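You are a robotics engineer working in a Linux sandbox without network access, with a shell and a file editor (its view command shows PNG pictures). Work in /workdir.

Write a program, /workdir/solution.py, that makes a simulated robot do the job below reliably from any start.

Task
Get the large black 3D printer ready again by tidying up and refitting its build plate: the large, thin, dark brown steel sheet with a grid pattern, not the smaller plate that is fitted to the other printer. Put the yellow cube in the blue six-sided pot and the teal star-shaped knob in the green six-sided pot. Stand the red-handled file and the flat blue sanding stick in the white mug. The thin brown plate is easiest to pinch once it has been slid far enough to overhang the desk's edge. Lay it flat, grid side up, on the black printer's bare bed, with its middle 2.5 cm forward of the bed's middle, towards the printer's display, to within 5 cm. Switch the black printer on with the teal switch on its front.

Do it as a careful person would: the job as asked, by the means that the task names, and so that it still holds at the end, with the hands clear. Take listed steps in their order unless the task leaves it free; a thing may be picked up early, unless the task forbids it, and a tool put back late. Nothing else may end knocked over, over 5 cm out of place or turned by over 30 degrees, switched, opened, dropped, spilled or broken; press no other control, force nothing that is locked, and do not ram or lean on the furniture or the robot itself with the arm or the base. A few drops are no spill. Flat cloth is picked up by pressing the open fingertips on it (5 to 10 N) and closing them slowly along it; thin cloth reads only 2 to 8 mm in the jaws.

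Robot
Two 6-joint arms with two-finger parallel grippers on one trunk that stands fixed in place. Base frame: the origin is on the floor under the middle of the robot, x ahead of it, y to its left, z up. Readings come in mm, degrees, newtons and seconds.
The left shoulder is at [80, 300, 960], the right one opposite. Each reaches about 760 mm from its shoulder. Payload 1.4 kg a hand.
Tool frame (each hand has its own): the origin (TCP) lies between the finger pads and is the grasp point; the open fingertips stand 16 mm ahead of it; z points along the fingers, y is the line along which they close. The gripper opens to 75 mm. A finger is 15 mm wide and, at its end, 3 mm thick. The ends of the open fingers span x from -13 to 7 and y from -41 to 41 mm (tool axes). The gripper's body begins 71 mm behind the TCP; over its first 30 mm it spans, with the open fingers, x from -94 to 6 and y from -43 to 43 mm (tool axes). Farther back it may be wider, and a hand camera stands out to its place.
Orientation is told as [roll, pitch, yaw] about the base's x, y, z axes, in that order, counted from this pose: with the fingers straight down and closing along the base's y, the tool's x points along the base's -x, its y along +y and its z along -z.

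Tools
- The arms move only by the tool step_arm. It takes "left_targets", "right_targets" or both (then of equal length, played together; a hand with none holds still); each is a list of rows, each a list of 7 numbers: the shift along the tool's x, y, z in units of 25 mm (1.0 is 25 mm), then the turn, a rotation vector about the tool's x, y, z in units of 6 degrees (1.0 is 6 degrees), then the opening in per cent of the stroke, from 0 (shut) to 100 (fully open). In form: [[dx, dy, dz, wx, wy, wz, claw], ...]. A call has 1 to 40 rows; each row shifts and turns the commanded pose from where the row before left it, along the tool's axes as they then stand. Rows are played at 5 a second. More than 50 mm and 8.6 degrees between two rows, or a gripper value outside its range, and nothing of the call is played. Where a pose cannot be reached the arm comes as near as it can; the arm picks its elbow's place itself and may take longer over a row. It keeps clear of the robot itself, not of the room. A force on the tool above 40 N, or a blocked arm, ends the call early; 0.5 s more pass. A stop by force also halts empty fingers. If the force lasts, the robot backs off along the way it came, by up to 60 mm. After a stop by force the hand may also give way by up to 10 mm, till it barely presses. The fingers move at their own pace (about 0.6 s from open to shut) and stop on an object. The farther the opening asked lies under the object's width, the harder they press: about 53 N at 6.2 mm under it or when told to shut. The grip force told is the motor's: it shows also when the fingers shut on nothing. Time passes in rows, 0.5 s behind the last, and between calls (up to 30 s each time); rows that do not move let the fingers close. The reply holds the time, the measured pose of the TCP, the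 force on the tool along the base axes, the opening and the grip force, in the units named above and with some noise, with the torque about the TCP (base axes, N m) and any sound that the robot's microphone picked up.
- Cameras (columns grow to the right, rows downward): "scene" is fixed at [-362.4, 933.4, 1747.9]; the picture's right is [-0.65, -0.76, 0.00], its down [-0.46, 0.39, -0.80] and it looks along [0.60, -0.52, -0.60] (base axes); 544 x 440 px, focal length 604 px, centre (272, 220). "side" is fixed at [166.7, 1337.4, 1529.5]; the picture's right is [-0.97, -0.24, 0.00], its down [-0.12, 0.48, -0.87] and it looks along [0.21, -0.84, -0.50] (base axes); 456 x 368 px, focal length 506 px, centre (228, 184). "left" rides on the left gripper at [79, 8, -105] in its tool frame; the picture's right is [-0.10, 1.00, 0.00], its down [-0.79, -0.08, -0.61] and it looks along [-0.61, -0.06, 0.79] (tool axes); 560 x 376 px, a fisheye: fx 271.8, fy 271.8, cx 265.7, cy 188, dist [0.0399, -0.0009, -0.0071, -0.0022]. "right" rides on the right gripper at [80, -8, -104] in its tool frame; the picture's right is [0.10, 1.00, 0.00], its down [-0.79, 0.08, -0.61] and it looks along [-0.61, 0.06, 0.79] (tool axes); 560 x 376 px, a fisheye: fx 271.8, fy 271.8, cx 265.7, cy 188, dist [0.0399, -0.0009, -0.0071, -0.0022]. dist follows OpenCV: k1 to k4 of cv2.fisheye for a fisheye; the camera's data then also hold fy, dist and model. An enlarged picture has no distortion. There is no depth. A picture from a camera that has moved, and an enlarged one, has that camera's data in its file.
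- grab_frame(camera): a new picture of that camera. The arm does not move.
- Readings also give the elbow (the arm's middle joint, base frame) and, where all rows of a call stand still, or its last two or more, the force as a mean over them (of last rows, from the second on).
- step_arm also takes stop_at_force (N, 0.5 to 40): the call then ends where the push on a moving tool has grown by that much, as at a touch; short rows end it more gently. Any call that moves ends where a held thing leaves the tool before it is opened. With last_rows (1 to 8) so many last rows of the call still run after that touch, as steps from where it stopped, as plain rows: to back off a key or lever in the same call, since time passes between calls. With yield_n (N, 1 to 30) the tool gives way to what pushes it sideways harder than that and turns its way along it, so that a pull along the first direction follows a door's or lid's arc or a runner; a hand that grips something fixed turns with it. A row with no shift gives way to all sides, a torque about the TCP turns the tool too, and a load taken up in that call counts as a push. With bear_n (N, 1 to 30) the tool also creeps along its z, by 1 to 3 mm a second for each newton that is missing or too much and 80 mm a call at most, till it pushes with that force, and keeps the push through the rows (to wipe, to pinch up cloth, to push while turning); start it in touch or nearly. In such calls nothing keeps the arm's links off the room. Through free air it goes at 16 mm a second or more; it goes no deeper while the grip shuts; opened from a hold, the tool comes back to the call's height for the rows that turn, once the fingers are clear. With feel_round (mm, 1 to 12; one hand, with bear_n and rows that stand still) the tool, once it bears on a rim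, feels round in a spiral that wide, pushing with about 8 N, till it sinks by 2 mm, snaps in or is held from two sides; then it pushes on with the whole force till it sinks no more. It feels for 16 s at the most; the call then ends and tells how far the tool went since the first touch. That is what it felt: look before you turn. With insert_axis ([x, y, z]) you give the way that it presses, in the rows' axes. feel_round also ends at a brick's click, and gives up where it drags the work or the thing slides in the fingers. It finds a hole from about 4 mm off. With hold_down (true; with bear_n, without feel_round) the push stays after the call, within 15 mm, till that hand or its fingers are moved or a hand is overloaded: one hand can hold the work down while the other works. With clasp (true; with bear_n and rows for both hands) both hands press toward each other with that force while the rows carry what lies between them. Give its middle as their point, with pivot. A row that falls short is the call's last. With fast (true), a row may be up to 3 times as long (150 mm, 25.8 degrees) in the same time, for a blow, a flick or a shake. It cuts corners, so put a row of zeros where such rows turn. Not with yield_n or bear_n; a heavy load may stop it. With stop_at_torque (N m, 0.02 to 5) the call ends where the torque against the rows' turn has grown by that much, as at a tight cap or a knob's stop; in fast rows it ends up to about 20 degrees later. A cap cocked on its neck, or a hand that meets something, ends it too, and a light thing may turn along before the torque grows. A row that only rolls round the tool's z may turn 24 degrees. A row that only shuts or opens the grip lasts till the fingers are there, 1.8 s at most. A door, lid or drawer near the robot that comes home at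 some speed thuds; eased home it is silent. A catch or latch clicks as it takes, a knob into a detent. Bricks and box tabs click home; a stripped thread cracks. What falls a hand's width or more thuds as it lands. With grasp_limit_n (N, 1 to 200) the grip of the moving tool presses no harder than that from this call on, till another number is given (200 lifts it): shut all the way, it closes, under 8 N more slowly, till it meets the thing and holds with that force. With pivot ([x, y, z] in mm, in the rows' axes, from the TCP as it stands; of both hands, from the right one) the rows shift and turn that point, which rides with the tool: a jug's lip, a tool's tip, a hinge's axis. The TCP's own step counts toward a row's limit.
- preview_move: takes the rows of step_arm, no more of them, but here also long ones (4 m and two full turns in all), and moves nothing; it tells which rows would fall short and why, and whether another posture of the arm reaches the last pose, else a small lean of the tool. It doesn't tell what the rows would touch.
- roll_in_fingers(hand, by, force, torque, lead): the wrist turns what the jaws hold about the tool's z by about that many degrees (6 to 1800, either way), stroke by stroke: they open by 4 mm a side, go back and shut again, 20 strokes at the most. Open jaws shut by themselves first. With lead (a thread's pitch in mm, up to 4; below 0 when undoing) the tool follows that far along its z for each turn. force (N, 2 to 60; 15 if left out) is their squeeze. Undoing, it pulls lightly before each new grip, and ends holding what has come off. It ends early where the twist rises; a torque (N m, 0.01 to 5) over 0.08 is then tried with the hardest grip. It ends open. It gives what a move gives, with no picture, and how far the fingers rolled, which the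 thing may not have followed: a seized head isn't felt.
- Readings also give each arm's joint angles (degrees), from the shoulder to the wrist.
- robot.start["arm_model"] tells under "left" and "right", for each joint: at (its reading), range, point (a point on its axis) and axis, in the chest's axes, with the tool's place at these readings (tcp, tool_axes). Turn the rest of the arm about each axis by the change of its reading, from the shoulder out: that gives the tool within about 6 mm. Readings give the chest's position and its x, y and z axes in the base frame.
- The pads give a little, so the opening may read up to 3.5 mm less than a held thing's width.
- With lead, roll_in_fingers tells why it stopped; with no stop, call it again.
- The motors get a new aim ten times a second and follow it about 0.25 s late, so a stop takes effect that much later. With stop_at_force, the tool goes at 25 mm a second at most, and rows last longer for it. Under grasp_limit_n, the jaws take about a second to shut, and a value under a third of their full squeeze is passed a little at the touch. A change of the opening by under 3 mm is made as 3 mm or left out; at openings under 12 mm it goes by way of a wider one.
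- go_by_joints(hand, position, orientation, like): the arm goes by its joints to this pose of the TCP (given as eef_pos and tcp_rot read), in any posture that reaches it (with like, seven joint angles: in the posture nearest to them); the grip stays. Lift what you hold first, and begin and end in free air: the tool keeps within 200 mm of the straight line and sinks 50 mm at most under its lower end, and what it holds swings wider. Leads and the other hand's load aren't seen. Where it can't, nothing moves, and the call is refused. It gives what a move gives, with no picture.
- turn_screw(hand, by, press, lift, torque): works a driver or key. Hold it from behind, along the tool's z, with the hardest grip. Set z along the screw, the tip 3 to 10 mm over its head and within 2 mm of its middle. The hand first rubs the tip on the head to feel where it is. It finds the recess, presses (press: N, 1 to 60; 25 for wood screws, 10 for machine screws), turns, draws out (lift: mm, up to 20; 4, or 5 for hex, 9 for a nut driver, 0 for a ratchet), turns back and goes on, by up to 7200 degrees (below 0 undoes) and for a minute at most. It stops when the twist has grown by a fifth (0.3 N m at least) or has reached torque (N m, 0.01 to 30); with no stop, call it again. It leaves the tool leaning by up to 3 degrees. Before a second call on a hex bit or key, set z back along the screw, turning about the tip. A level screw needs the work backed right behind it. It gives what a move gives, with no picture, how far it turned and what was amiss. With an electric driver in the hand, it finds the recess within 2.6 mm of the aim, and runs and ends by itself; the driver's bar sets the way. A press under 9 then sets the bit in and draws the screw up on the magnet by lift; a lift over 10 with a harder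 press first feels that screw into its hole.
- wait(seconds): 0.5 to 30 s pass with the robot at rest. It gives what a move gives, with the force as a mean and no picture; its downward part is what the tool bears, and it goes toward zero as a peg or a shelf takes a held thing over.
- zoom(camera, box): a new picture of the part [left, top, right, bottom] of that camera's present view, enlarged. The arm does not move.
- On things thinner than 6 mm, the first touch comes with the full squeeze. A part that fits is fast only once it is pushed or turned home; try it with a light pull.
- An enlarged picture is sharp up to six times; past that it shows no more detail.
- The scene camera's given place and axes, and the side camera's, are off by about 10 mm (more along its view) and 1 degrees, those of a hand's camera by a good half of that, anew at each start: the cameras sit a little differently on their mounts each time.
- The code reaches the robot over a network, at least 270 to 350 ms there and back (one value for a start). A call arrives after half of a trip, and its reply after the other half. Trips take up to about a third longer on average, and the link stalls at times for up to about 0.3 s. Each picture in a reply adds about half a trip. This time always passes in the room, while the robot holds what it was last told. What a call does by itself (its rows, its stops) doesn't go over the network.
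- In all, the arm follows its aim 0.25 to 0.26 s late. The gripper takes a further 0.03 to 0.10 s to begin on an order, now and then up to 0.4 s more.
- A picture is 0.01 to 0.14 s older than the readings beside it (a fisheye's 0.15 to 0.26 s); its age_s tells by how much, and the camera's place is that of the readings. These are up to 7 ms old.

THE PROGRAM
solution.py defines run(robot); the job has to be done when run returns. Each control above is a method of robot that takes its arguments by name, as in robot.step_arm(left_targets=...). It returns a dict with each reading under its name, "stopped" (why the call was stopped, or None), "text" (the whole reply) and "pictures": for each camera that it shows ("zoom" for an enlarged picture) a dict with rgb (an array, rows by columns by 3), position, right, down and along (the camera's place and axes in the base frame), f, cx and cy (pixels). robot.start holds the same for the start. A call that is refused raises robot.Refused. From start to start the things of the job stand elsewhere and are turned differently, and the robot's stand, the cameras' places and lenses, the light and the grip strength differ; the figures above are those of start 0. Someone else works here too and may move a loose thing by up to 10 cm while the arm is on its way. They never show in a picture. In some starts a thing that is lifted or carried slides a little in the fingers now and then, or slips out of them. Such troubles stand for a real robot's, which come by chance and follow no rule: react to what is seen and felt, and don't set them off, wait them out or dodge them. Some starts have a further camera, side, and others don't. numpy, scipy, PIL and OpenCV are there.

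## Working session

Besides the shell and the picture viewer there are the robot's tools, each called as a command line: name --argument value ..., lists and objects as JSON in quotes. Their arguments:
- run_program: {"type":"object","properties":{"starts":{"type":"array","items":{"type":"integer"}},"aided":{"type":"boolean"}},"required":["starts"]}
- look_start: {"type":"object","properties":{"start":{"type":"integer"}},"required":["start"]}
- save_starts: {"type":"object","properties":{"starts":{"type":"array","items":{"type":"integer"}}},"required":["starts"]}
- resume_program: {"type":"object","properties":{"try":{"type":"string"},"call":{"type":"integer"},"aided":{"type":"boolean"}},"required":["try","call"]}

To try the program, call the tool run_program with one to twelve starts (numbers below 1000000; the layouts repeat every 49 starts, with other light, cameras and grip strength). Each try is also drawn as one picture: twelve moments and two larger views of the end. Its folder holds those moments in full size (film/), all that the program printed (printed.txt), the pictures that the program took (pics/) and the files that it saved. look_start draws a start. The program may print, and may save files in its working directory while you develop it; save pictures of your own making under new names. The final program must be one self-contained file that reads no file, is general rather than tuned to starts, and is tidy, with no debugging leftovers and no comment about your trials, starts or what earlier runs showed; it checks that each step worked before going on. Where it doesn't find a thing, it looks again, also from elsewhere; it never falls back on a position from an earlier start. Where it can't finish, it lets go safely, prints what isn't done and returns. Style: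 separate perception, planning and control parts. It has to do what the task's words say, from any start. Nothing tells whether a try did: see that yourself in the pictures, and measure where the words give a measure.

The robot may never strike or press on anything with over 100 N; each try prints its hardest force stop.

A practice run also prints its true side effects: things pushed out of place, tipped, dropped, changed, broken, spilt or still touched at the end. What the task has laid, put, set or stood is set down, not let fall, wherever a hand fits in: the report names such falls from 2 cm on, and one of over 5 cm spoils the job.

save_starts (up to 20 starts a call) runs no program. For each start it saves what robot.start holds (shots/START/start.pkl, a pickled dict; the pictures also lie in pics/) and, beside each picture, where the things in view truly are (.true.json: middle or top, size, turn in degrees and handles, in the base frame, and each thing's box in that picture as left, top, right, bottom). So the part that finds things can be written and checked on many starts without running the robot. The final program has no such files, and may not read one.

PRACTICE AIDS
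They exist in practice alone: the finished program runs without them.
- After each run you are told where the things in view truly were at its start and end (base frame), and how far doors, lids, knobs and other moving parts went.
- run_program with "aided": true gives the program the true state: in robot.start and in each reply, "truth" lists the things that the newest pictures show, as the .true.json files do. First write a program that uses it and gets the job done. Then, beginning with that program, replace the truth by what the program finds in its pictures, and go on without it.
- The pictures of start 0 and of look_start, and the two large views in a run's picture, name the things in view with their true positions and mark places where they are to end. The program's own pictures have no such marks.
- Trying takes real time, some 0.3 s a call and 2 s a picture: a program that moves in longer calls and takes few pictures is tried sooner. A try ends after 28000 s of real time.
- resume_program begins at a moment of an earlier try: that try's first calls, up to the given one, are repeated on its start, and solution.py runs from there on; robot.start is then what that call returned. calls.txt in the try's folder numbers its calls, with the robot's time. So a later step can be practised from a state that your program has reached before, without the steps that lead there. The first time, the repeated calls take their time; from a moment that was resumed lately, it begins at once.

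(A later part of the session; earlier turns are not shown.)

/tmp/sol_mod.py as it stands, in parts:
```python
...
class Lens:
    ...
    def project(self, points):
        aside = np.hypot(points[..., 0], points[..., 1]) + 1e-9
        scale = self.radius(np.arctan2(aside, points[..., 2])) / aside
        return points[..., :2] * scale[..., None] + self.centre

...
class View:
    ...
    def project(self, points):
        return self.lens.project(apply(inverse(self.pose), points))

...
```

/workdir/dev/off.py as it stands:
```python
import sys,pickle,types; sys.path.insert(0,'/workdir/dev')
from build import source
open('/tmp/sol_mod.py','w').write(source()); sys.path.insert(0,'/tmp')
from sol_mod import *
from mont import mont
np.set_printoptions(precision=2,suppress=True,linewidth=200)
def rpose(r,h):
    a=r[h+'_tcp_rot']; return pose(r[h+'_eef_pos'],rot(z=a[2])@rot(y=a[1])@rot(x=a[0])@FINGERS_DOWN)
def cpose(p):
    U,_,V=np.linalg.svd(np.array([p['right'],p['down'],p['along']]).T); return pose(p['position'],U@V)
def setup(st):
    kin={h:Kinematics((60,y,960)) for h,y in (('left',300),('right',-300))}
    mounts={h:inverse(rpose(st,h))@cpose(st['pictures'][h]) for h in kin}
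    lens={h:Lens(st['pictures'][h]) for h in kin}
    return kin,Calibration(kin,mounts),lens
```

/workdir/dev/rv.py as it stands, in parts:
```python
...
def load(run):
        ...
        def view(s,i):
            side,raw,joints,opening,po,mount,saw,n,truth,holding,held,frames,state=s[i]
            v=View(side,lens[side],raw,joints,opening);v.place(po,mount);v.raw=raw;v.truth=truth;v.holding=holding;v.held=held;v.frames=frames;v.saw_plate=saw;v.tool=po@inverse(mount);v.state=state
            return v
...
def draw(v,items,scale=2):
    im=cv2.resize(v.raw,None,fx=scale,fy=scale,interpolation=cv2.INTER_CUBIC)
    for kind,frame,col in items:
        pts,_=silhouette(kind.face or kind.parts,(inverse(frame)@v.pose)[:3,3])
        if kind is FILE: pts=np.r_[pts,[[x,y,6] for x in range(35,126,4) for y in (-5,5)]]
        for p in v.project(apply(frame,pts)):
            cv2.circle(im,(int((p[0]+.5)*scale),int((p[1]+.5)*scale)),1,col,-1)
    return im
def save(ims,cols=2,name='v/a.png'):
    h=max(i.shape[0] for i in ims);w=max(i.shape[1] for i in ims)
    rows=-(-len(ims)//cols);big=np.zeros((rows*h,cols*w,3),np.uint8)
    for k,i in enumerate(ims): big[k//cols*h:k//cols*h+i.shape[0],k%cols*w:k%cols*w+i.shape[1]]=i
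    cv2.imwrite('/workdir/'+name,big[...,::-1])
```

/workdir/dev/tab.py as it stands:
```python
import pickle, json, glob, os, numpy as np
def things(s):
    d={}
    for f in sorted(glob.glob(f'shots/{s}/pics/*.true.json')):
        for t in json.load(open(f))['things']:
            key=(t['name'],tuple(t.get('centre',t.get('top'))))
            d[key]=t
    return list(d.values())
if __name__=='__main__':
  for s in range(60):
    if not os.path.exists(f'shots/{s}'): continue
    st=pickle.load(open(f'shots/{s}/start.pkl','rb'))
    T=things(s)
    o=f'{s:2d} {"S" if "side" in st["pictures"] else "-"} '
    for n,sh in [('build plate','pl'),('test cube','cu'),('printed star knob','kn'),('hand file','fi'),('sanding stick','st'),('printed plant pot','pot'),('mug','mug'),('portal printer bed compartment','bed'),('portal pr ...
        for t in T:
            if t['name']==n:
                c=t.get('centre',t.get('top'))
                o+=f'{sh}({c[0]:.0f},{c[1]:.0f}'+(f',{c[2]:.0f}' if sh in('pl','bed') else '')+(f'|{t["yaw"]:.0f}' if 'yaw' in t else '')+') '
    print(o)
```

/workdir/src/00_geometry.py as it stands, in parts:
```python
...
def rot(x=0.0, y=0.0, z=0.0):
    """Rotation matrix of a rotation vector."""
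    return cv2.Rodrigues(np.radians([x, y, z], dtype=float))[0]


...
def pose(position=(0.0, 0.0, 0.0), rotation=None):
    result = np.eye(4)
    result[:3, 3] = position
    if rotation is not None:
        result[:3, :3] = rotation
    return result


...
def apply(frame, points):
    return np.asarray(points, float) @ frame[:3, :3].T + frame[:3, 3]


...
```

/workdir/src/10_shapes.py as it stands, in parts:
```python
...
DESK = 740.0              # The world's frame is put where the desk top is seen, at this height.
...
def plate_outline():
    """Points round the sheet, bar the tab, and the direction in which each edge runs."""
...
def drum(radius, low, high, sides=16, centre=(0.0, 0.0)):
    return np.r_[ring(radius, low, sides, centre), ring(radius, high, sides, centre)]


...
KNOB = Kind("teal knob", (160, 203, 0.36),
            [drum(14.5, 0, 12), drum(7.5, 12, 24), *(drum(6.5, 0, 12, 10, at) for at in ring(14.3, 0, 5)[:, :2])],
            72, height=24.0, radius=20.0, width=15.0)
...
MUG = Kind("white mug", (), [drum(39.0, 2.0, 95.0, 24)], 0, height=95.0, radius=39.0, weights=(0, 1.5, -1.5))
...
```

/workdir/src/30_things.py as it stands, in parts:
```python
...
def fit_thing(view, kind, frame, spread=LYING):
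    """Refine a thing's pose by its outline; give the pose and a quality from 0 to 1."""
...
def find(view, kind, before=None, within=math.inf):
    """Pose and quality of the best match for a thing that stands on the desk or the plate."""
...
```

run_program --starts '[1,2,3,4]' --aided true

```text
start 1: the program ran to its end; ended at 319 s after 174 calls; force stops 0; side effects: none; picture: runs/012_start1/film.png
truly, at the start (base frame, mm): test cube middle [555.0, 125.0, 754.0], turned -90.0 degrees; printed plant pot middle [474.0, 350.0, 768.0], turned 8.0 degrees; printed star knob middle [555.0, 55.0, 753.0], turned -90.0 degrees; printed plant pot middle [428.0, 254.0, 768.0], turned -145.0 degrees; hand file middle [435.0, 70.0, 747.0], turned -90.0 degrees; mug middle [631.0, 331.0, 787.0], turned -40.0 degrees; sanding stick middle [490.0, 75.0, 745.0], turned -90.0 degrees; build plate middle [488.0, 45.0, 746.0], turned -90.0 degrees; portal printer bed compartment top [728.0, -290.0, 885.0], turned -90.0 degrees; portal printer power switch middle [455.0, -158.0, 794.0], slid to 0.0 (shut 0.0, open 14.0); portal printer print button middle [461.0, -345.0, 796.0], slid to -0.0 (shut 0.0, open 3.0); portal printer heat button middle [461.0, -385.0, 796.0], slid to -0.0 (shut 0.0, open 3.0); portal printer level button middle [461.0, -425.0, 796.0], slid to -0.0 (shut 0.0, open 3.0); middle desk unit top drawer middle [578.0, 232.0, 627.0], slid to 0.0 (shut 0.0, open 400.0); portal printer bed middle [740.0, -290.0, 875.0], slid to -70.0 (shut -70.0, open 90.0); filament spool middle [525.0, -668.0, 858.0], turned -172.0 degrees
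truly, at the end (base frame, mm): test cube middle [470.0, 347.0, 756.0], turned -88.0 degrees; printed plant pot middle [470.0, 349.0, 768.0], turned 4.0 degrees; printed star knob middle [427.0, 255.0, 756.0], turned -74.0 degrees; printed plant pot middle [428.0, 254.0, 768.0], turned -145.0 degrees; hand file middle [614.0, 330.0, 814.0], turned 77.0 degrees; mug middle [631.0, 332.0, 787.0], turned -40.0 degrees; sanding stick middle [602.0, 353.0, 817.0], turned 141.0 degrees; build plate middle [703.0, -286.0, 893.0], turned -89.0 degrees; portal printer bed compartment top [728.0, -290.0, 885.0], turned -90.0 degrees; portal printer power switch middle [455.0, -172.0, 794.0], slid to 14.0 (shut 0.0, open 14.0); portal printer level button middle [461.0, -425.0, 796.0], slid to -0.0 (shut 0.0, open 3.0); filament spool middle [525.0, -668.0, 858.0], turned -172.0 degrees; portal printer heat button middle [461.0, -385.0, 796.0], slid to -0.0 (shut 0.0, open 3.0); spool stand front roller middle [471.0, -676.0, 762.0], turned to 0.4 degrees (shut 0.0, open 360.0); portal printer print button middle [461.0, -345.0, 796.0], slid to -0.0 (shut 0.0, open 3.0); spool stand middle [525.0, -668.0, 760.0], turned -82.0 degrees
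truly, parts that move: portal printer power switch slides from 0 (shut) to 14 (open) mm: 0 at the start, 0 to 14 on the way, 14 at the end; portal printer print button slides from 0 (shut) to 3 (open) mm: -0 at the start, -0 to -0 on the way, -0 at the end; portal printer heat button slides from 0 (shut) to 3 (open) mm: -0 at the start, -0 to -0 on the way, -0 at the end; portal printer level button slides from 0 (shut) to 3 (open) mm: -0 at the start, -0 to -0 on the way, -0 at the end; middle desk unit top drawer slides from 0 (shut) to 400 (open) mm: 0 at the start, 0 to 0 on the way, 0 at the end; portal printer bed slides from -70 (shut) to 90 (open) mm: -70 at the start, -70 to -70 on the way, -70 at the end; portal printer gantry slides from 0 (shut) to 250 (open) mm: 250 at the start, 250 to 250 on the way, 250 at the end; portal printer print head slides from -135 (shut) to 135 (open) mm: 130 at the start, 130 to 130 on the way, 130 at the end
Trouble: the sanding stick does not go into the mug.
All done.
time 318.5

start 2: the program ran to its end; ended at 267 s after 143 calls; force stops 0; side effects: none; picture: runs/012_start2/film.png
truly, at the start (base frame, mm): test cube middle [555.0, 333.0, 754.0], turned -90.0 degrees; printed plant pot middle [400.0, 531.0, 768.0], turned -152.0 degrees; printed star knob middle [555.0, 263.0, 753.0], turned -90.0 degrees; printed plant pot middle [506.0, 465.0, 768.0], turned 77.0 degrees; hand file middle [435.0, 278.0, 747.0], turned -90.0 degrees; mug middle [701.0, 562.0, 787.0], turned 3.0 degrees; sanding stick middle [490.0, 283.0, 745.0], turned -90.0 degrees; build plate middle [488.0, 253.0, 746.0], turned -90.0 degrees; portal printer bed compartment top [728.0, -240.0, 885.0], turned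 -90.0 degrees; portal printer power switch middle [455.0, -108.0, 794.0], slid to 0.0 (shut 0.0, open 14.0); portal printer print button middle [461.0, -295.0, 796.0], slid to -0.0 (shut 0.0, open 3.0); portal printer heat button middle [461.0, -335.0, 796.0], slid to -0.0 (shut 0.0, open 3.0); portal printer level button middle [461.0, -375.0, 796.0], slid to -0.0 (shut 0.0, open 3.0); filament spool middle [525.0, -618.0, 858.0], turned -172.0 degrees; portal printer bed middle [740.0, -240.0, 875.0], slid to -70.0 (shut -70.0, open 90.0); spool stand front roller middle [471.0, -626.0, 762.0], turned to 0.4 degrees (shut 0.0, open 360.0)
truly, at the end (base frame, mm): test cube middle [396.0, 531.0, 756.0], turned -52.0 degrees; printed plant pot middle [395.0, 531.0, 768.0], turned -140.0 degrees; printed star knob middle [506.0, 466.0, 756.0], turned -66.0 degrees; printed plant pot middle [506.0, 465.0, 768.0], turned 77.0 degrees; hand file middle [684.0, 548.0, 817.0], turned 90.0 degrees; mug middle [701.0, 562.0, 787.0], turned 4.0 degrees; sanding stick middle [668.0, 563.0, 817.0], turned -169.0 degrees; build plate middle [700.0, -240.0, 891.0], turned -90.0 degrees; portal printer bed compartment top [728.0, -240.0, 885.0], turned -90.0 degrees; filament spool middle [525.0, -618.0, 858.0], turned -172.0 degrees; spool stand front roller middle [471.0, -626.0, 762.0], turned to 0.4 degrees (shut 0.0, open 360.0); portal printer level button middle [461.0, -375.0, 796.0], slid to -0.0 (shut 0.0, open 3.0); portal printer heat button middle [461.0, -335.0, 796.0], slid to -0.0 (shut 0.0, open 3.0); spool stand middle [525.0, -618.0, 760.0], turned -82.0 degrees; portal printer print button middle [461.0, -295.0, 796.0], slid to -0.0 (shut 0.0, open 3.0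)
truly, parts that move: portal printer power switch slides from 0 (shut) to 14 (open) mm: 0 at the start, 0 to 14 on the way, 14 at the end; portal printer print button slides from 0 (shut) to 3 (open) mm: -0 at the start, -0 to -0 on the way, -0 at the end; portal printer heat button slides from 0 (shut) to 3 (open) mm: -0 at the start, -0 to -0 on the way, -0 at the end; portal printer level button slides from 0 (shut) to 3 (open) mm: -0 at the start, -0 to -0 on the way, -0 at the end; portal printer bed slides from -70 (shut) to 90 (open) mm: -70 at the start, -70 to -70 on the way, -70 at the end; spool stand front roller turns from 0 (shut) to 360 (open) degrees: 0.4 at the start, 0.4 to 0.4 on the way, 0.4 at the end; portal printer print head slides from -135 (shut) to 135 (open) mm: 130 at the start, 130 to 130 on the way, 130 at the end; portal printer gantry slides from 0 (shut) to 250 (open) mm: 250 at the start, 250 to 250 on the way, 250 at the end
All done.
time 266.8

start 3: the program ran to its end; ended at 405 s after 215 calls; force stops 0; side effects: none; picture: runs/012_start3/film.png
truly, at the start (base frame, mm): test cube middle [555.0, 149.0, 754.0], turned -90.0 degrees; printed plant pot middle [408.0, 331.0, 768.0], turned -54.0 degrees; printed star knob middle [555.0, 79.0, 753.0], turned -90.0 degrees; printed plant pot middle [525.0, 426.0, 768.0], turned -151.0 degrees; hand file middle [435.0, 94.0, 747.0], turned -90.0 degrees; mug middle [705.0, 314.0, 787.0], turned 152.0 degrees; sanding stick middle [490.0, 99.0, 745.0], turned -90.0 degrees; build plate middle [488.0, 69.0, 746.0], turned -90.0 degrees; portal printer bed compartment top [728.0, -490.0, 885.0], turned -90.0 degrees; portal printer power switch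 middle [455.0, -358.0, 794.0], slid to 0.0 (shut 0.0, open 14.0); portal printer print button middle [461.0, -545.0, 796.0], slid to -0.0 (shut 0.0, open 3.0); portal printer heat button middle [461.0, -585.0, 796.0], slid to -0.0 (shut 0.0, open 3.0); left desk unit top drawer middle [578.0, 400.0, 627.0], slid to 0.0 (shut 0.0, open 400.0); portal printer level button middle [461.0, -625.0, 796.0], slid to -0.0 (shut 0.0, open 3.0); portal printer bed middle [740.0, -490.0, 875.0], slid to -70.0 (shut -70.0, open 90.0); middle desk unit top drawer middle [578.0, 32.0, 627.0], slid to 0.0 (shut 0.0, open 400.0)
truly, at the end (base frame, mm): test cube middle [405.0, 330.0, 756.0], turned -77.0 degrees; printed plant pot middle [404.0, 331.0, 768.0], turned -50.0 degrees; printed star knob middle [526.0, 426.0, 756.0], turned -51.0 degrees; printed plant pot middle [525.0, 426.0, 768.0], turned -151.0 degrees; hand file middle [724.0, 293.0, 814.0], turned 100.0 degrees; mug middle [705.0, 314.0, 787.0], turned 152.0 degrees; sanding stick middle [710.0, 309.0, 817.0], turned 180.0 degrees; build plate middle [443.0, -131.0, 746.0], turned -91.0 degrees; portal printer bed compartment top [728.0, -490.0, 885.0], turned -90.0 degrees; portal printer power switch middle [455.0, -372.0, 794.0], slid to 14.0 (shut 0.0, open 14.0); portal printer print button middle [461.0, -545.0, 796.0], slid to -0.0 (shut 0.0, open 3.0); portal printer heat button middle [461.0, -585.0, 796.0], slid to -0.0 (shut 0.0, open 3.0); portal printer level button middle [461.0, -625.0, 796.0], slid to -0.0 (shut 0.0, open 3.0)
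truly, parts that move: portal printer power switch slides from 0 (shut) to 14 (open) mm: 0 at the start, 0 to 14 on the way, 14 at the end; portal printer print button slides from 0 (shut) to 3 (open) mm: -0 at the start, -0 to -0 on the way, -0 at the end; portal printer heat button slides from 0 (shut) to 3 (open) mm: -0 at the start, -0 to -0 on the way, -0 at the end; left desk unit top drawer slides from 0 (shut) to 400 (open) mm: 0 at the start, 0 to 0 on the way, 0 at the end; portal printer level button slides from 0 (shut) to 3 (open) mm: -0 at the start, -0 to -0 on the way, -0 at the end; portal printer bed slides from -70 (shut) to 90 (open) mm: -70 at the start, -70 to -70 on the way, -70 at the end; middle desk unit top drawer slides from 0 (shut) to 400 (open) mm: 0 at the start, 0 to 0 on the way, 0 at the end; left desk unit fourth drawer slides from 0 (shut) to 400 (open) mm: 0 at the start, 0 to 0 on the way, 0 at the end
Trouble: the plate is not where the right hand expects it.
Trouble: the plate is not where the right hand expects it.
Trouble: the plate is not where the right hand expects it.
Trouble: the plate is not where the right hand expects it.
Not done: the plate is not in its place on the bed.
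time 403.9

start 4: the program ran to its end; ended at 410 s after 234 calls; force stops 0; side effects: none; picture: runs/012_start4/film.png
truly, at the start (base frame, mm): test cube middle [605.0, 205.0, 754.0], turned -90.0 degrees; printed plant pot middle [478.0, 446.0, 768.0], turned 81.0 degrees; printed star knob middle [605.0, 135.0, 753.0], turned -90.0 degrees; printed plant pot middle [594.0, 432.0, 768.0], turned -177.0 degrees; hand file middle [485.0, 150.0, 747.0], turned -90.0 degrees; mug middle [715.0, 459.0, 787.0], turned -77.0 degrees; sanding stick middle [540.0, 155.0, 745.0], turned -90.0 degrees; build plate middle [538.0, 125.0, 746.0], turned -90.0 degrees; portal printer bed compartment top [778.0, -240.0, 885.0], turned -90.0 degrees; portal printer power switch middle [505.0, -108.0, 794.0], slid to 0.0 (shut 0.0, open 14.0); portal printer print button middle [511.0, -295.0, 796.0], slid to -0.0 (shut 0.0, open 3.0); portal printer heat button middle [511.0, -335.0, 796.0], slid to -0.0 (shut 0.0, open 3.0); portal printer level button middle [511.0, -375.0, 796.0], slid to -0.0 (shut 0.0, open 3.0); middle desk unit top drawer middle [628.0, 282.0, 627.0], slid to 0.0 (shut 0.0, open 400.0); filament spool middle [575.0, -618.0, 858.0], turned -172.0 degrees; spool stand front roller middle [521.0, -626.0, 762.0], turned to 0.4 degrees (shut 0.0, open 360.0)
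truly, at the end (base frame, mm): test cube middle [477.0, 443.0, 756.0], turned -74.0 degrees; printed plant pot middle [477.0, 445.0, 768.0], turned 79.0 degrees; printed star knob middle [719.0, -242.0, 898.0], turned 180.0 degrees; printed plant pot middle [594.0, 432.0, 768.0], turned -177.0 degrees; hand file middle [712.0, 463.0, 814.0], turned 88.0 degrees; mug middle [715.0, 459.0, 787.0], turned -77.0 degrees; sanding stick middle [693.0, 477.0, 817.0], turned 113.0 degrees; build plate middle [747.0, -240.0, 891.0], turned -89.0 degrees; portal printer bed compartment top [778.0, -240.0, 885.0], turned -90.0 degrees; portal printer power switch middle [505.0, -122.0, 794.0], slid to 13.9 (shut 0.0, open 14.0); filament spool middle [575.0, -618.0, 858.0], turned -172.0 degrees; spool stand front roller middle [521.0, -626.0, 762.0], turned to 0.4 degrees (shut 0.0, open 360.0); portal printer level button middle [511.0, -375.0, 796.0], slid to -0.0 (shut 0.0, open 3.0); portal printer heat button middle [511.0, -335.0, 796.0], slid to -0.0 (shut 0.0, open 3.0); portal printer print button middle [511.0, -295.0, 796.0], slid to -0.0 (shut 0.0, open 3.0); spool stand middle [575.0, -618.0, 760.0], turned -82.0 degrees
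truly, parts that move: portal printer power switch slides from 0 (shut) to 14 (open) mm: 0 at the start, 0 to 13.9 on the way, 13.9 at the end; portal printer print button slides from 0 (shut) to 3 (open) mm: -0 at the start, -0 to -0 on the way, -0 at the end; portal printer heat button slides from 0 (shut) to 3 (open) mm: -0 at the start, -0 to -0 on the way, -0 at the end; portal printer level button slides from 0 (shut) to 3 (open) mm: -0 at the start, -0 to -0 on the way, -0 at the end; middle desk unit top drawer slides from 0 (shut) to 400 (open) mm: 0 at the start, 0 to 0 on the way, 0 at the end; spool stand front roller turns from 0 (shut) to 360 (open) degrees: 0.4 at the start, 0.4 to 0.4 on the way, 0.4 at the end; portal printer print head slides from -135 (shut) to 135 (open) mm: 130 at the start, 130 to 130 on the way, 130 at the end; portal printer gantry slides from 0 (shut) to 250 (open) mm: 250 at the start, 250 to 250 on the way, 250 at the end
Trouble: the way is out of the left arm's reach.
Trouble: the teal knob is not where the left hand expects it.
Trouble: the teal knob is not where the left hand expects it.
Trouble: the teal knob is not where the left hand expects it.
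Trouble: the teal knob is not where the left hand expects it.
Not done: the teal knob is not in the green pot.
time 408.9
```

```bash
cd /workdir; cat > dev/lg.sh <<'EOF'
#!/bin/bash
# lg.sh run from to [maxlines]
f=$(ls -d /workdir/runs/$1*|head -1)/out.txt
awk -v a="$2" -v b="$3" '!s&&$0~a{s=1;print;next} s&&$0~b{exit} s' $f | sed -e 's/  */ /g' -e 's/\[ /[/g' -e 's/ None//' | head -${4:-60}
EOF
chmod +x dev/lg.sh; dev/lg.sh 012_start1 "pick file" "hand_over" 90; dev/lg.sh 012_start3 "carry_plate" "switch_on" 32
```

```text
 80.8 #46 pick file
 85.2 #47 tr l [443 136 816] F [4 0 -1] w 36.0 q [-14 37 97 48 -12 -109]
 85.2 #48 look 13 plate True [513.7 55.9 0.8]
 85.2 #48 find file 0.59 [447.1 124.6 741. ] -89
 90.7 #51 st l [450 123 760] F [5 0 0] w 36.0 err [2.6 -0.2 0.9] 0.9
 92.1 #52 grip (0,) l [448 123 760] F [1 0 0] w 13.0
 94.1 #53 st l [445 124 810] F [0 -1 -3] w 13.0 | d [-14.1 -9.8 0.2] foot 790.0 el 1/1 tilt 1/1 err [-2.1 0.8 -4.1] 0.4
 94.1 #53 stand_in_mug file
 94.1 #53 locate white mug
 97.6 #54 tr l [515 473 943] F [-5 -2 -3] w 13.0 | d [-10.1 -12.8 -1.3] foot 869.0 el 27/27 tilt 27/27 q [21 47 47 72 -2 -4]
 97.6 #55 look 14 plate True [513.3 56. 0.7]
 97.6 #55 find white mug 0.74 [628.4 354.8 740.1] 1
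 101.9 #56 tr l [591 275 979] F [-3 1 2] w 13.0 | d [-10.5 -12.9 0.9] foot 858.0 el 76/78 tilt 90/90 q [-18 30 103 -23 53 -3]
 104.1 #57 st l [643 314 973] F [-6 0 0] w 13.0 | d [-10.6 -15.8 0.7] foot 853.0 el 77/78 tilt 90/90 err [-1.4 0.7 0.2] 0.4
 104.1 #58 look 15 plate False [513.3 56. 0.7]
 106.4 #59 st l [638 320 947] F [0 -1 0] w 13.0 | d [-10.7 -16.2 1.2] foot 826.0 el 76/78 tilt 90/90 err [-1.2 0.6 0.3] 0.5
 106.4 #60 look 16 plate False [513.3 56. 0.7]
 108.6 #61 st l [634 325 919] F [1 1 2] w 13.0 | d [-10.9 -15.7 0.7] foot 799.0 el 76/76 tilt 90/90 err [-1.6 1.5 -0.6] 0.6
 108.6 #62 look 17 plate False [513.3 56. 0.7]
 110.9 #63 st l [631 330 892] F [-1 -1 1] w 13.0 | d [-10.5 -15.4 0.7] foot 771.0 el 77/78 tilt 90/90 err [-1.6 1.6 -0.9] 0.6
 110.9 #64 look 18 plate False [513.3 56. 0.7]
 113.2 #65 st l [628 333 867] F [-2 -1 2] w 13.0 | d [-10.4 -15.5 0.7] foot 747.0 el 77/76 tilt 90/90 err [-1.5 -0. 0.9] 0.6
 113.2 #66 look 19 plate False [513.3 56. 0.7]
 115.0 #67 grip (48,) l [628 333 868] F [-1 -1 1] w 48.0 | d [-3.4 -22.6 -1.5] foot 746.0 el 77/71 tilt 90/87
 117.2 #68 TRUTH hand file [607.0, 331.0, 815.0] 77.0 122 [744.0, 887.0]
 117.2 #68 st l [583 297 903] F [2 0 -2] w 48.0 err [-0.9 1.2 -3.2] 0.7
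 117.2 #68 locate white mug
 120.2 #69 tr l [526 341 958] F [0 -1 -3] w 0.0 q [5 31 71 55 -3 -3]
 120.2 #70 look 20 plate True [513.3 56. 0.7]
 120.2 #70 find white mug 0.54 [628.2 356.1 740.1] -3
 120.2 #70 inside True
 120.2 #70 pick sanding stick
 124.6 #71 tr l [497 151 816] F [-3 2 1] w 40.0 q [-10 47 79 56 -12 -105]
 124.6 #72 look 21 plate True [513.2 55.8 0.7]
 124.6 #72 find sanding stick 0.92 [502.8 85.5 741. ] 91
 130.1 #75 st l [502 136 759] F [2 0 4] w 40.0 err [-0.1 0.4 1.8] 0.3
 131.5 #76 grip (0,) l [504 135 759] F [1 0 4] w 13.5
 133.5 #77 st l [500 137 809] F [1 0 -2] w 13.5 | d [-13.5 -12.2 -0. ] foot 790.0 el 0/0 tilt 0/0 err [-2.3 1. -3.4] 0.4
 133.5 #77 stand_in_mug sanding stick
 133.5 #77 locate white mug
 137.6 #78 tr l [526 471 951] F [-8 -2 -1] w 13.5 | d [-11.1 -11.7 -1.9] foot 877.0 el 28/29 tilt 28/29 q [20 49 42 74 -2 -3]
 137.6 #79 look 22 plate True [513.1 55.8 0.7]
 137.6 #79 find white mug 0.59 [627.6 354.5 740.1] 1
 143.6 #80 tr l [573 275 983] F [-1 0 2] w 13.5 | d [-10.2 -15.4 -0.9] foot 862.0 el 90/84 tilt 90/91 q [-20 32 94 0 70 -34]
 145.8 #81 TRUTH hand file [615.0, 330.0, 814.0] 81.0 124 [744.0, 884.0]
 145.8 #81 st l [609 331 973] F [-5 0 0] w 13.5 | d [-10. -15.1 -0.4] foot 853.0 el 90/84 tilt 90/91 err [-1.5 1.4 0.2] 0.3
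 145.8 #82 look 23 plate False [513.1 55.8 0.7]
 148.0 #83 st l [610 334 952] F [-2 1 3] w 13.5 | d [-10.4 -14.1 -0.2] foot 831.0 el 89/87 tilt 91/91 err [0.3 3.5 5.5] 1.1
 148.0 #84 look 24 plate False [513.1 55.8 0.7]
 150.3 #85 TRUTH hand file [613.0, 329.0, 814.0] 75.0 124 [744.0, 884.0]
 150.3 #85 st l [609 336 933] F [0 1 4] w 13.5 | d [-9.8 -11.7 -0.6] foot 813.0 el 87/87 tilt 92/93 err [-0.7 5.9 13.1] 3.0
 150.3 #86 look 25 plate False [513.1 55.8 0.7]
 151.9 #87 st l [608 337 933] F [3 -1 1] w 13.5 | d [-10.6 -13. -0.7] foot 812.0 el 87/87 tilt 92/93 err [-0.5 1.3 0.1] 0.5
 151.9 #88 look 26 plate False [513.1 55.8 0.7]
 155.2 #89 st l [572 278 976] F [4 -1 -1] w 13.5 | d [-10. -13.3 -1.4] foot 855.0 el 89/84 tilt 90/91 err [-1.2 2.1 -4.7] 0.6
 155.2 #89 ! the sanding stick does not go into the mug
 155.2 #89 let_go left
 161.0 #90 tr l [447 14 810] F [-6 7 0] w 13.5 | d [-11.2 -10.3 -0.8] foot 791.0 el 0/1 tilt 0/1 q [-44 62 53 71 6 73]
 162.6 #91 st l [447 15 784] F [1 -1 1] w 13.5 | d [-11.7 -10.4 -0.9] foot 765.0 el 0/1 tilt 0/1 err [-0. 1.1 -0.7] 0.4
 164.4 #92 st l [448 13 761] F [1 -2 1] w 13.5 | d [-11.6 -9.8 -0.7] foot 741.0 el 0/1 tilt 1/1 err [0.6 0.4 1.2] 0.6
 165.6 #93 grip (28.5,) l [449 13 760] F [-3 4 1] w 28.5
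 167.8 #94 st l [443 9 815] F [0 0 -2] w 28.5 err [-1.6 2.2 -4.4] 0.6
 167.8 #94 locate white mug
 172.5 #95 tr l [554 343 979] F [5 0 2] w 0.0 q [5 54 26 84 -3 -3]
 172.5 #96 look 27 plate True [513.5 55.6 0.6]
 172.5 #96 find white mug 0.45 [628. 356.2 740.1] 7
 172.5 #96 inside False
 172.5 #96 locate sanding stick
 176.2 #97 tr l [458 59 881] F [-12 7 -2] w 0.0 q [-31 51 53 71 -3 -3]
 176.2 #98 look 28 plate True [513.7 55.5 0.6]
 176.2 #98 find sanding stick 0.86 [475. 56.3 741. ] 59
 176.2 #98 pick sanding stick
 180.6 #99 tr l [438 -4 812] F [2 -2 0] w 40.0 q [-49 69 41 79 14 68]
 180.6 #100 look 29 plate True [513.6 55.5 0.6]
 180.6 #100 find sanding stick 1.00 [475.3 56. 741. ] 59
 185.9 #103 st l [448 10 760] F [2 -5 5] w 40.0 err [-0.2 -0.7 3. ] 0.8
 187.1 #104 grip (0,) l [447 11 760] F [3 -5 3] w 13.5
 189.1 #105 st l [447 14 806] F [-1 0 -2] w 13.5 | d [-12.2 -9.7 -0.6] foot 786.0 el 0/0 tilt 1/1 err [-0.8 3.2 -5.5] 0.7
 189.1 #105 stand_in_mug sanding stick
 189.1 #105 locate white mug
 194.5 #106 tr l [526 471 949] F [1 0 2] w 13.5 | d [-13.2 -11. -3. ] foot 855.0 el 38/38 tilt 38/38 q [20 48 43 73 -3 -4]
 194.5 #107 look 30 plate True [513.6 55.5 0.6]
 194.5 #107 find white mug 0.62 [628. 354.4 740.1] 7
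 200.2 #108 tr l [539 400 983] F [-2 -1 1] w 13.5 | d [-10.6 -9.4 -3. ] foot 857.0 el 90/84 tilt 90/90 q [25 17 110 -5 -50 20]
 202.4 #109 st l [599 370 975] F [-7 -2 0] w 13.5 | d [-10.8 -9.1 -2.2] foot 850.0 el 90/84 tilt 90/90 err [-0.6 1.4 -0.9] 0.2
 202.4 #110 look 31 plate False [513.6 55.5 0.6]
 204.7 #111 st l [599 370 948] F [1 1 3] w 13.5 | d [-10.8 -10.4 -2.3] foot 823.0 el 89/84 tilt 90/90 err [-0.8 0.8 -0.4] 0.5
 204.7 #112 look 32 plate False [513.6 55.5 0.6]
 207.0 #113 st l [598 370 922] F [0 0 2] w 13.5 | d [-11. -10.1 -1.9] foot 796.0 el 90/87 tilt 90/91 err [-1.1 0.7 -0.5] 0.1
 207.0 #114 look 33 plate False [513.6 55.5 0.6]
 216.1 #115 carry_plate
 216.1 #115 find_plate right
 219.8 #116 tr r [391 -151 979] F [-4 -3 -2] w 0.0 q [24 22 76 73 0 1]
 219.8 #117 look 37 plate True [458.1 -132.6 -1. ]
 219.8 #117 calibrate right
 222.2 #118 tr r [409 -112 943] F [-9 -5 -2] w 75.1 q [28 29 74 70 1 2]
 222.2 #119 look 38 plate True [457.7 -132.9 -1.1]
 225.4 #120 tr r [443 -103 918] F [-6 -4 -2] w 75.1 q [29 39 63 75 5 -44]
 225.4 #121 look 39 plate True [459.1 -132.3 -1.7]
 225.4 #121 fingers True [3.1 -0.9 13.2 -0.2 0.2 0.3]
 229.6 #122 tr r [390 -120 916] F [6 3 2] w 75.1 q [28 21 94 54 -7 36]
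 229.6 #123 look 40 plate True [460.2 -131.2 -0. ]
 233.1 #124 tr r [369 -387 923] F [6 -2 2] w 0.0 q [-16 0 119 38 1 3]
 233.1 #125 look 41 plate True [458. -132.5 -0.6]
 233.1 #125 find black printer 1.00 [456. -359.3 740.5] -0
 233.1 #125 pinch_tab right 
 238.1 #126 tr r [322 -128 810] F [-1 -2 2] w 50.0 q [46 41 97 60 -13 -39]
 238.1 #127 look 42 plate False [458. -132.5 -0.6]
 238.1 #127 find_plate right
 242.0 #128 tr r [385 -158 986] F [-3 -2 -3] w 50.0 q [23 22 76 75 1 2]
 242.0 #129 look 43 plate True [457.2 -133.4 -0.8]
 246.0 #130 tr r [319 -129 809] F [0 -2 2] w 50.0 q [46 41 98 59 -13 -39]
 246.0 #131 look 44 plate False [457.2 -133.4 -0.8]
 246.0 #131 find_plate right
 249.9 #132 tr r [384 -159 986] F [0 -1 -3] w 50.0 q [23 22 76 75 2 2]
 249.9 #133 look 45 plate True [457.4 -133.5 -0.8]
 253.9 #134 tr r [319 -130 807] F [-2 -2 2] w 50.0 q [46 41 98 59 -13 -39]
 253.9 #135 look 46 plate False [457.4 -133.5 -0.8]
 253.9 #135 find_plate right
 257.8 #136 tr r [385 -160 987] F [2 1 -1] w 50.0 q [23 22 76 75 1 2]
 257.8 #137 look 47 plate True [457.5 -133.5 -0.8]
 261.8 #138 tr r [321 -129 809] F [3 1 1] w 50.0 q [46 41 97 59 -13 -39]
```

```bash
cd /workdir; dev/lg.sh 012_start4 "pick teal" "pick file" 50
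```

```text
 61.8 #33 pick teal knob
 65.5 #34 tr l [585 146 825] F [-10 2 0] w 37.0 q [-16 63 44 54 -1 -2]
 65.5 #35 look 11 plate True [556.2 128.6 0.2]
 65.5 #35 find teal knob 0.55 [611.3 139.1 741. ] -20
 71.4 #38 st l [608 139 772] F [-2 1 1] w 37.0 err [1. -1.9 -0.1] 0.7
 72.7 #39 grip (0,) l [608 139 772] F [-1 0 0] w 14.1
 72.7 #39 ! the way is out of the left arm's reach
 72.7 #39 let_go left
 76.6 #40 tr l [515 133 820] F [-6 2 -1] w 14.1 | d [-5.1 -1.3 -0.1] foot 789.0 q [-18 57 55 70 -21 89]
 78.3 #41 st l [516 132 797] F [1 0 2] w 14.1 | d [-4.8 -1.4 0.2] foot 766.0 err [-0.4 0. 0.2] 0.1
 80.0 #42 st l [517 131 778] F [4 -1 4] w 14.1 | d [-5. -1.5 -0.2] foot 747.0 err [-0.2 -0. 5.2] 0.2
 81.5 #43 TRUTH printed star knob [513.0, 125.0, 757.0] -180.0 11 [741.0, 772.0]
 81.5 #43 grip (29.1,) l [517 132 778] F [-5 1 2] w 29.0
 83.8 #44 st l [522 145 833] F [7 -2 -1] w 29.0 err [-0.2 0.5 -2.4] 0.3
 83.8 #44 locate green pot
 88.5 #45 tr l [561 427 898] F [-4 -2 -1] w 0.0 q [14 59 35 72 0 -3]
 88.5 #46 look 12 plate True [556.1 128.7 0.2]
 88.5 #46 find green pot 0.61 [598.3 435.8 739.9] 35
 88.5 #46 inside False
 88.5 #46 locate teal knob
 92.1 #47 tr l [498 124 881] F [8 -3 1] w 0.0 q [-22 54 47 72 -1 -4]
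 92.1 #48 look 13 plate True [556. 128.7 0.2]
 92.1 #48 find teal knob 0.53 [523.3 127. 741. ] -109
 92.1 #48 pick teal knob
 94.7 #49 tr l [499 137 822] F [8 -5 -2] w 37.0 q [-20 42 83 36 -1 -2]
 94.7 #50 look 14 plate True [556.3 128.7 0.3]
 94.7 #50 locate teal knob
 97.2 #51 tr l [510 122 884] F [2 0 0] w 37.0 q [-22 58 40 75 0 -3]
 97.2 #52 look 15 plate True [556.1 128.6 0.2]
 97.2 #52 find teal knob 0.47 [522.5 126.3 741. ] -105
 99.9 #53 tr l [498 134 819] F [7 -3 -1] w 37.0 q [-21 43 83 36 -1 -3]
 99.9 #54 look 16 plate True [556.3 128.6 0.2]
 99.9 #54 locate teal knob
 102.4 #55 tr l [509 121 884] F [-2 1 -1] w 37.0 q [-22 58 40 75 -1 -4]
 102.4 #56 look 17 plate True [556.2 128.6 0.2]
 102.4 #56 find teal knob 0.44 [522.6 126.6 741. ] -104
 105.0 #57 tr l [499 135 820] F [6 -2 -1] w 37.0 q [-21 43 83 36 0 -2]
 105.0 #58 look 18 plate True [556.3 128.6 0.2]
 105.0 #58 locate teal knob
 107.7 #59 tr l [508 122 885] F [-13 5 -3] w 37.0 q [-22 58 41 75 -1 -3]
 107.7 #60 look 19 plate True [556.2 128.6 0.2]
 107.7 #60 find teal knob 0.47 [523.1 126.8 741. ] -108
 110.3 #61 tr l [499 134 821] F [8 -3 0] w 37.0 q [-21 43 83 36 -1 -2]
 110.3 #62 look 20 plate True [556.3 128.6 0.2]
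 110.3 #62 locate teal knob
 112.8 #63 tr l [508 123 885] F [-6 2 -1] w 37.0 q [-21 57 41 75 -1 -3]
 112.8 #64 look 21 plate True [556.3 128.6 0.2]
 112.8 #64 find teal knob 0.40 [523.1 126.8 741. ] -109
 112.8 #64 ! the teal knob is not where the left hand expects it
 112.8 #64 let_go left
```

```bash
cd /workdir; cat > /tmp/a.py <<'EOF'
import sys; sys.path.insert(0,'/workdir/dev')
from rv import *
ims=[]
L=load('012_start1')
for i in (17,18,19,24,25,33):
    v=L.view(i); ims.append(draw(v,[(MUG,v.frames['white mug'],(0,255,0))],1))
L=load('012_start3')
v=L.view(42);im=v.raw.copy()
P=pose((*v.state[40:42],DESK),rot(z=v.state[42]))
for p in v.project(apply(P,plate_outline()[0])): cv2.circle(im,(int(p[0]),int(p[1])),1,(0,255,0),-1)
ims.append(im)
L=load('012_start4')
for i in (11,14):
    v=L.view(i); f,q=find(v,KNOB); f=v.frames['teal knob'] if f is None else f
    im=draw(v,[(KNOB,f,(255,255,0))],4);c=(v.project(f[:3,3]+(0,0,12))*4).astype(int);ims.append(im[max(0,c[1]-188):c[1]+188,c[0]-280:c[0]+280])
save(ims,3)
EOF
python3 /tmp/a.py
```

```text
(no output)
```

View /workdir/v/a.png

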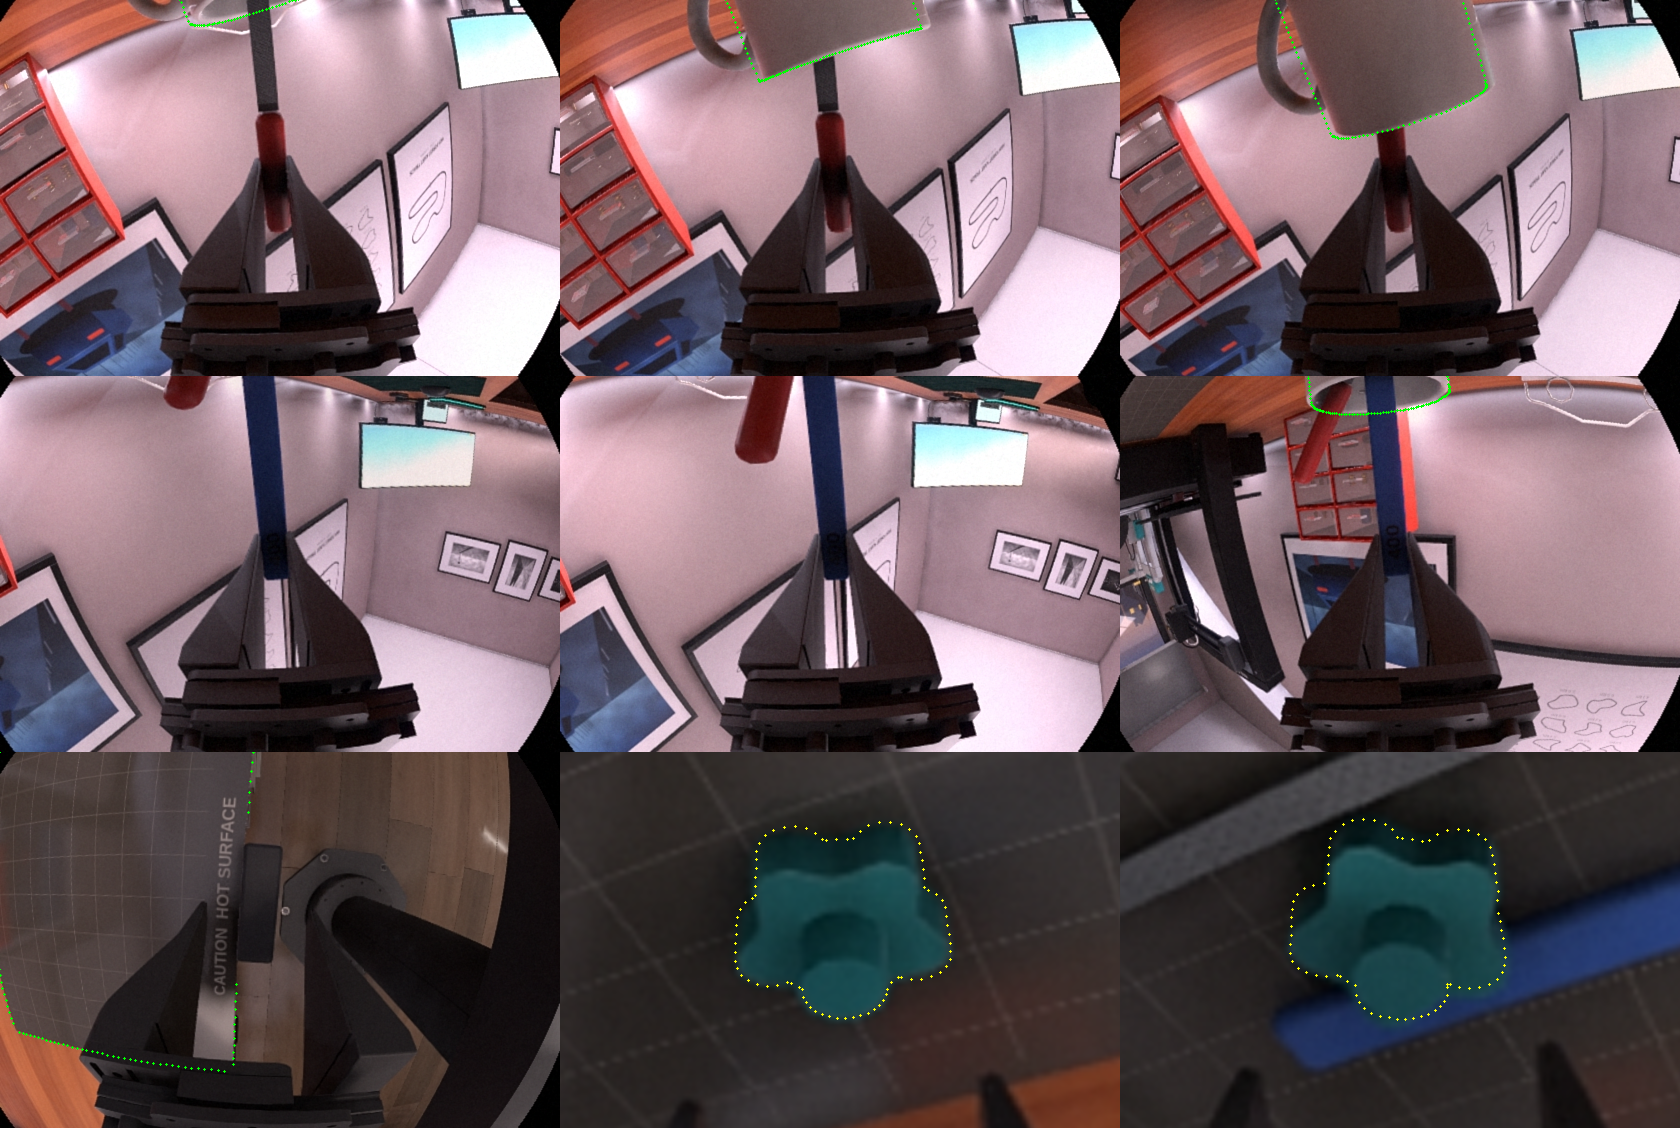

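```bash
cd /workdir; for s in 1 2 3; do dev/lg.sh 012_start$s "put_in_pot yellow" "pick teal" 12; done; python3 - <<'EOF'
import sys; sys.path.insert(0,'/workdir/dev')
from tab import things
for t in things(0):
    if any(k in t['name'] for k in ('knob','pot','mug')): print(t)
EOF
```

```text
 44.7 #24 put_in_pot yellow cube
 47.5 #25 tr l [457 361 841] F [-1 -1 1] w 24.0 | d [-7.3 -11.7 0.3] foot 819.0 q [9 29 100 36 -3 -2]
 47.5 #26 look 8 plate True [513.9 56.6 1. ]
 47.5 #26 find blue pot 0.69 [483.9 360.9 739.9] -19
 51.1 #27 TRUTH printed plant pot1 [470.0, 349.0, 768.0] 8.0 0 [740.0, 796.0]
 51.1 #27 st l [471 360 781] F [-1 0 3] w 24.0 | d [-6.3 -11.2 -0.3] foot 760.0 err [-0.6 0.2 3.3] 0.4
 52.3 #28 TRUTH printed plant pot1 [473.0, 349.0, 768.0] 8.0 0 [740.0, 796.0]
 52.3 #28 st l [474 360 781] F [-8 -1 4] w 24.0 | d [-6.6 -11.1 0.1] foot 759.0 err [2.7 0.2 6.1] 0.4
 53.5 #29 grip (33.0,) l [477 360 781] F [-2 -1 2] w 33.0 | d [-19.5 -14.2 -16.5] foot 744.0
 55.7 #30 st l [471 359 841] F [0 0 -2] w 33.0 err [-0.5 -0.5 -2.8] 0.3
 55.7 #30 locate blue pot
 57.5 #31 tr l [491 355 906] F [-10 -1 -2] w 0.0 q [7 52 46 84 -3 -4]
 47.9 #24 put_in_pot yellow cube
 50.8 #25 tr l [402 528 845] F [4 2 -1] w 24.1 | d [-10.8 1.3 -1.8] foot 819.0 q [33 28 101 34 1 1]
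 50.8 #26 look 8 plate True [511.2 251.4 -0.1]
 50.8 #26 find blue pot 0.53 [413.3 529.6 739.9] 1
 54.4 #27 st l [407 525 782] F [0 1 2] w 24.1 | d [-11.7 3.3 -0.8] foot 756.0 err [-0.6 0. 0.9] 0.1
 56.0 #28 grip (33.0,) l [407 526 782] F [0 0 3] w 33.0 | d [-17.1 2.1 -13.6] foot 744.0
 58.2 #29 st l [406 525 845] F [1 1 -2] w 33.0 err [-0.6 -0.5 -2.3] 0.1
 58.2 #29 locate blue pot
 60.3 #30 tr l [426 524 902] F [-8 -4 -2] w 0.0 q [31 51 50 82 1 -1]
 60.3 #31 look 9 plate True [511.4 251.3 -0.1]
 60.3 #31 find blue pot 0.97 [407.7 529.3 739.9] 10
 60.3 #31 inside True
 46.4 #23 put_in_pot yellow cube
 49.3 #24 tr l [413 332 849] F [-2 -1 2] w 24.1 | d [-4.3 -3.4 -1.2] foot 821.0 q [6 17 116 29 -3 3]
 49.3 #25 look 8 plate True [505.5 71.7 0.1]
 49.3 #25 find blue pot 0.71 [413.6 333.4 739.9] 36
 53.3 #26 st l [406 333 784] F [0 0 2] w 24.1 | d [-3.9 -2.9 -0.8] foot 755.0 err [-1.5 0.5 -0.1] 0.4
 54.6 #27 grip (33.0,) l [405 333 782] F [2 0 2] w 32.9 | d [-5.8 -3.2 -11. ] foot 744.0
 57.0 #28 st l [409 332 849] F [0 0 -2] w 32.9 err [1.4 -0.7 -1. ] 0.3
 57.0 #28 locate blue pot
 59.1 #29 tr l [417 325 912] F [-7 0 -2] w 0.0 q [5 32 80 71 -3 2]
 59.1 #30 look 9 plate True [505.9 71.7 0.1]
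 59.1 #30 find blue pot 1.00 [409. 333.4 739.9] 40
 59.1 #30 inside True
{'name': 'printed plant pot', 'centre': [388.0, 392.0, 768.0], 'size': [72.0, 62.0, 56.0], 'yaw': -175.0, 'tilt': 0, 'foot_top_z': [740.0, 796.0], 'box': [220, 237, 248, 271]}
{'name': 'printed star knob', 'centre': [505.0, 183.0, 753.0], 'size': [40.0, 38.0, 24.0], 'yaw': -90.0, 'tilt': 0, 'foot_top_z': [741.0, 765.0], 'box': [204, 203, 218, 215]}
{'name': 'printed plant pot', 'centre': [485.0, 533.0, 768.0], 'size': [72.0, 62.0, 56.0], 'yaw': -100.0, 'tilt': 0, 'foot_top_z': [740.0, 796.0], 'box': [161, 267, 190, 304]}
{'name': 'mug', 'centre': [690.0, 475.0, 787.0], 'size': [116.0, 78.0, 95.0], 'yaw': -96.0, 'tilt': 0, 'foot_top_z': [740.0, 835.0], 'handles': [[685.0, 422.0, 795.0]], 'box': [77, 227, 116, 279]}
```

```bash
cd /workdir; cat > /tmp/a.py <<'EOF'
import sys; sys.path.insert(0,'/workdir/dev')
from rv import *
import dataclasses,re,glob
vs=[]
for run in ('011_start0','012_start1','012_start2','012_start3','012_start4'):
    L=load(run);txt=open(glob.glob('runs/'+run)[0]+'/out.txt').read()
    i=int(re.search(r'pick teal knob.*?look (\d+)',txt,re.S).group(1))
    for j in (i,4,6): 
        v=L.view(j);vs.append((v,L.view(i+1).frames['teal knob']))
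def star(r0,a,h=12,hub=7.5):
    parts=[]
    for k in range(5):
        t=np.radians(np.arange(-36,37,9));r=r0+a*np.cos(5*t);t=t+np.radians(72*k)
        P=np.c_[r*np.cos(t),r*np.sin(t)];P=np.r_[P,[[0,0]]]
        parts.append(np.r_[np.c_[P,np.zeros(len(P))],np.c_[P,np.full(len(P),h)]])
    return parts+[drum(hub,h,24)]
def ev(k): return np.array([fit_thing(v,k,f)[1] for v,f in vs])
print('old',ev(KNOB))
for r0,a in ((18,2.5),(17.5,3),(17,3.5),(18,3),(17.5,2.5),(17,3)):
  for w in ((),(1,-1,0),(1,-0.5,-0.5)):
    k=dataclasses.replace(KNOB,parts=star(r0,a),weights=w);q=ev(k);print(r0,a,w,q.mean().round(2),q[::3])
for w in ((1,-1,0),):
    k=dataclasses.replace(KNOB,weights=w);q=ev(k);print('old',w,q.mean().round(2),q)
EOF
python3 /tmp/a.py
```

```text
old [0.65 0.86 0.58 0.56 0.77 0.73 0.63 0.87 0.7  0.65 0.82 0.69 0.   0.   0.  ]
18 2.5 () 0.63 [0.73 0.6  0.71 0.7  0.  ]
18 2.5 (1, -1, 0) 0.69 [0.84 0.81 0.85 0.82 0.  ]
18 2.5 (1, -0.5, -0.5) 0.69 [0.85 0.83 0.84 0.85 0.  ]
17.5 3 () 0.67 [0.79 0.74 0.73 0.75 0.  ]
17.5 3 (1, -1, 0) 0.76 [1.   1.   1.   0.99 0.  ]
17.5 3 (1, -0.5, -0.5) 0.76 [1.   1.   1.   0.99 0.  ]
17 3.5 () 0.65 [0.79 0.75 0.7  0.79 0.  ]
17 3.5 (1, -1, 0) 0.75 [0.96 0.99 0.95 0.96 0.  ]
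17 3.5 (1, -0.5, -0.5) 0.75 [0.95 0.98 0.95 0.94 0.  ]
18 3 () 0.6 [0.73 0.52 0.73 0.69 0.  ]
18 3 (1, -1, 0) 0.63 [0.8  0.78 0.74 0.8  0.  ]
18 3 (1, -0.5, -0.5) 0.64 [0.79 0.8  0.79 0.8  0.  ]
17.5 2.5 () 0.67 [0.85 0.74 0.72 0.86 0.  ]
17.5 2.5 (1, -1, 0) 0.74 [0.98 0.93 0.9  0.91 0.  ]
17.5 2.5 (1, -0.5, -0.5) 0.75 [0.98 0.94 0.91 0.91 0.  ]
17 3 () 0.64 [0.79 0.77 0.7  0.83 0.  ]
17 3 (1, -1, 0) 0.76 [0.91 0.96 0.93 0.93 0.  ]
17 3 (1, -0.5, -0.5) 0.76 [0.91 0.96 0.94 0.91 0.  ]
old (1, -1, 0) 0.63 [0.76 0.95 0.64 0.73 0.94 0.81 0.71 0.85 0.63 0.79 0.94 0.72 0.   0.   0.  ]
```

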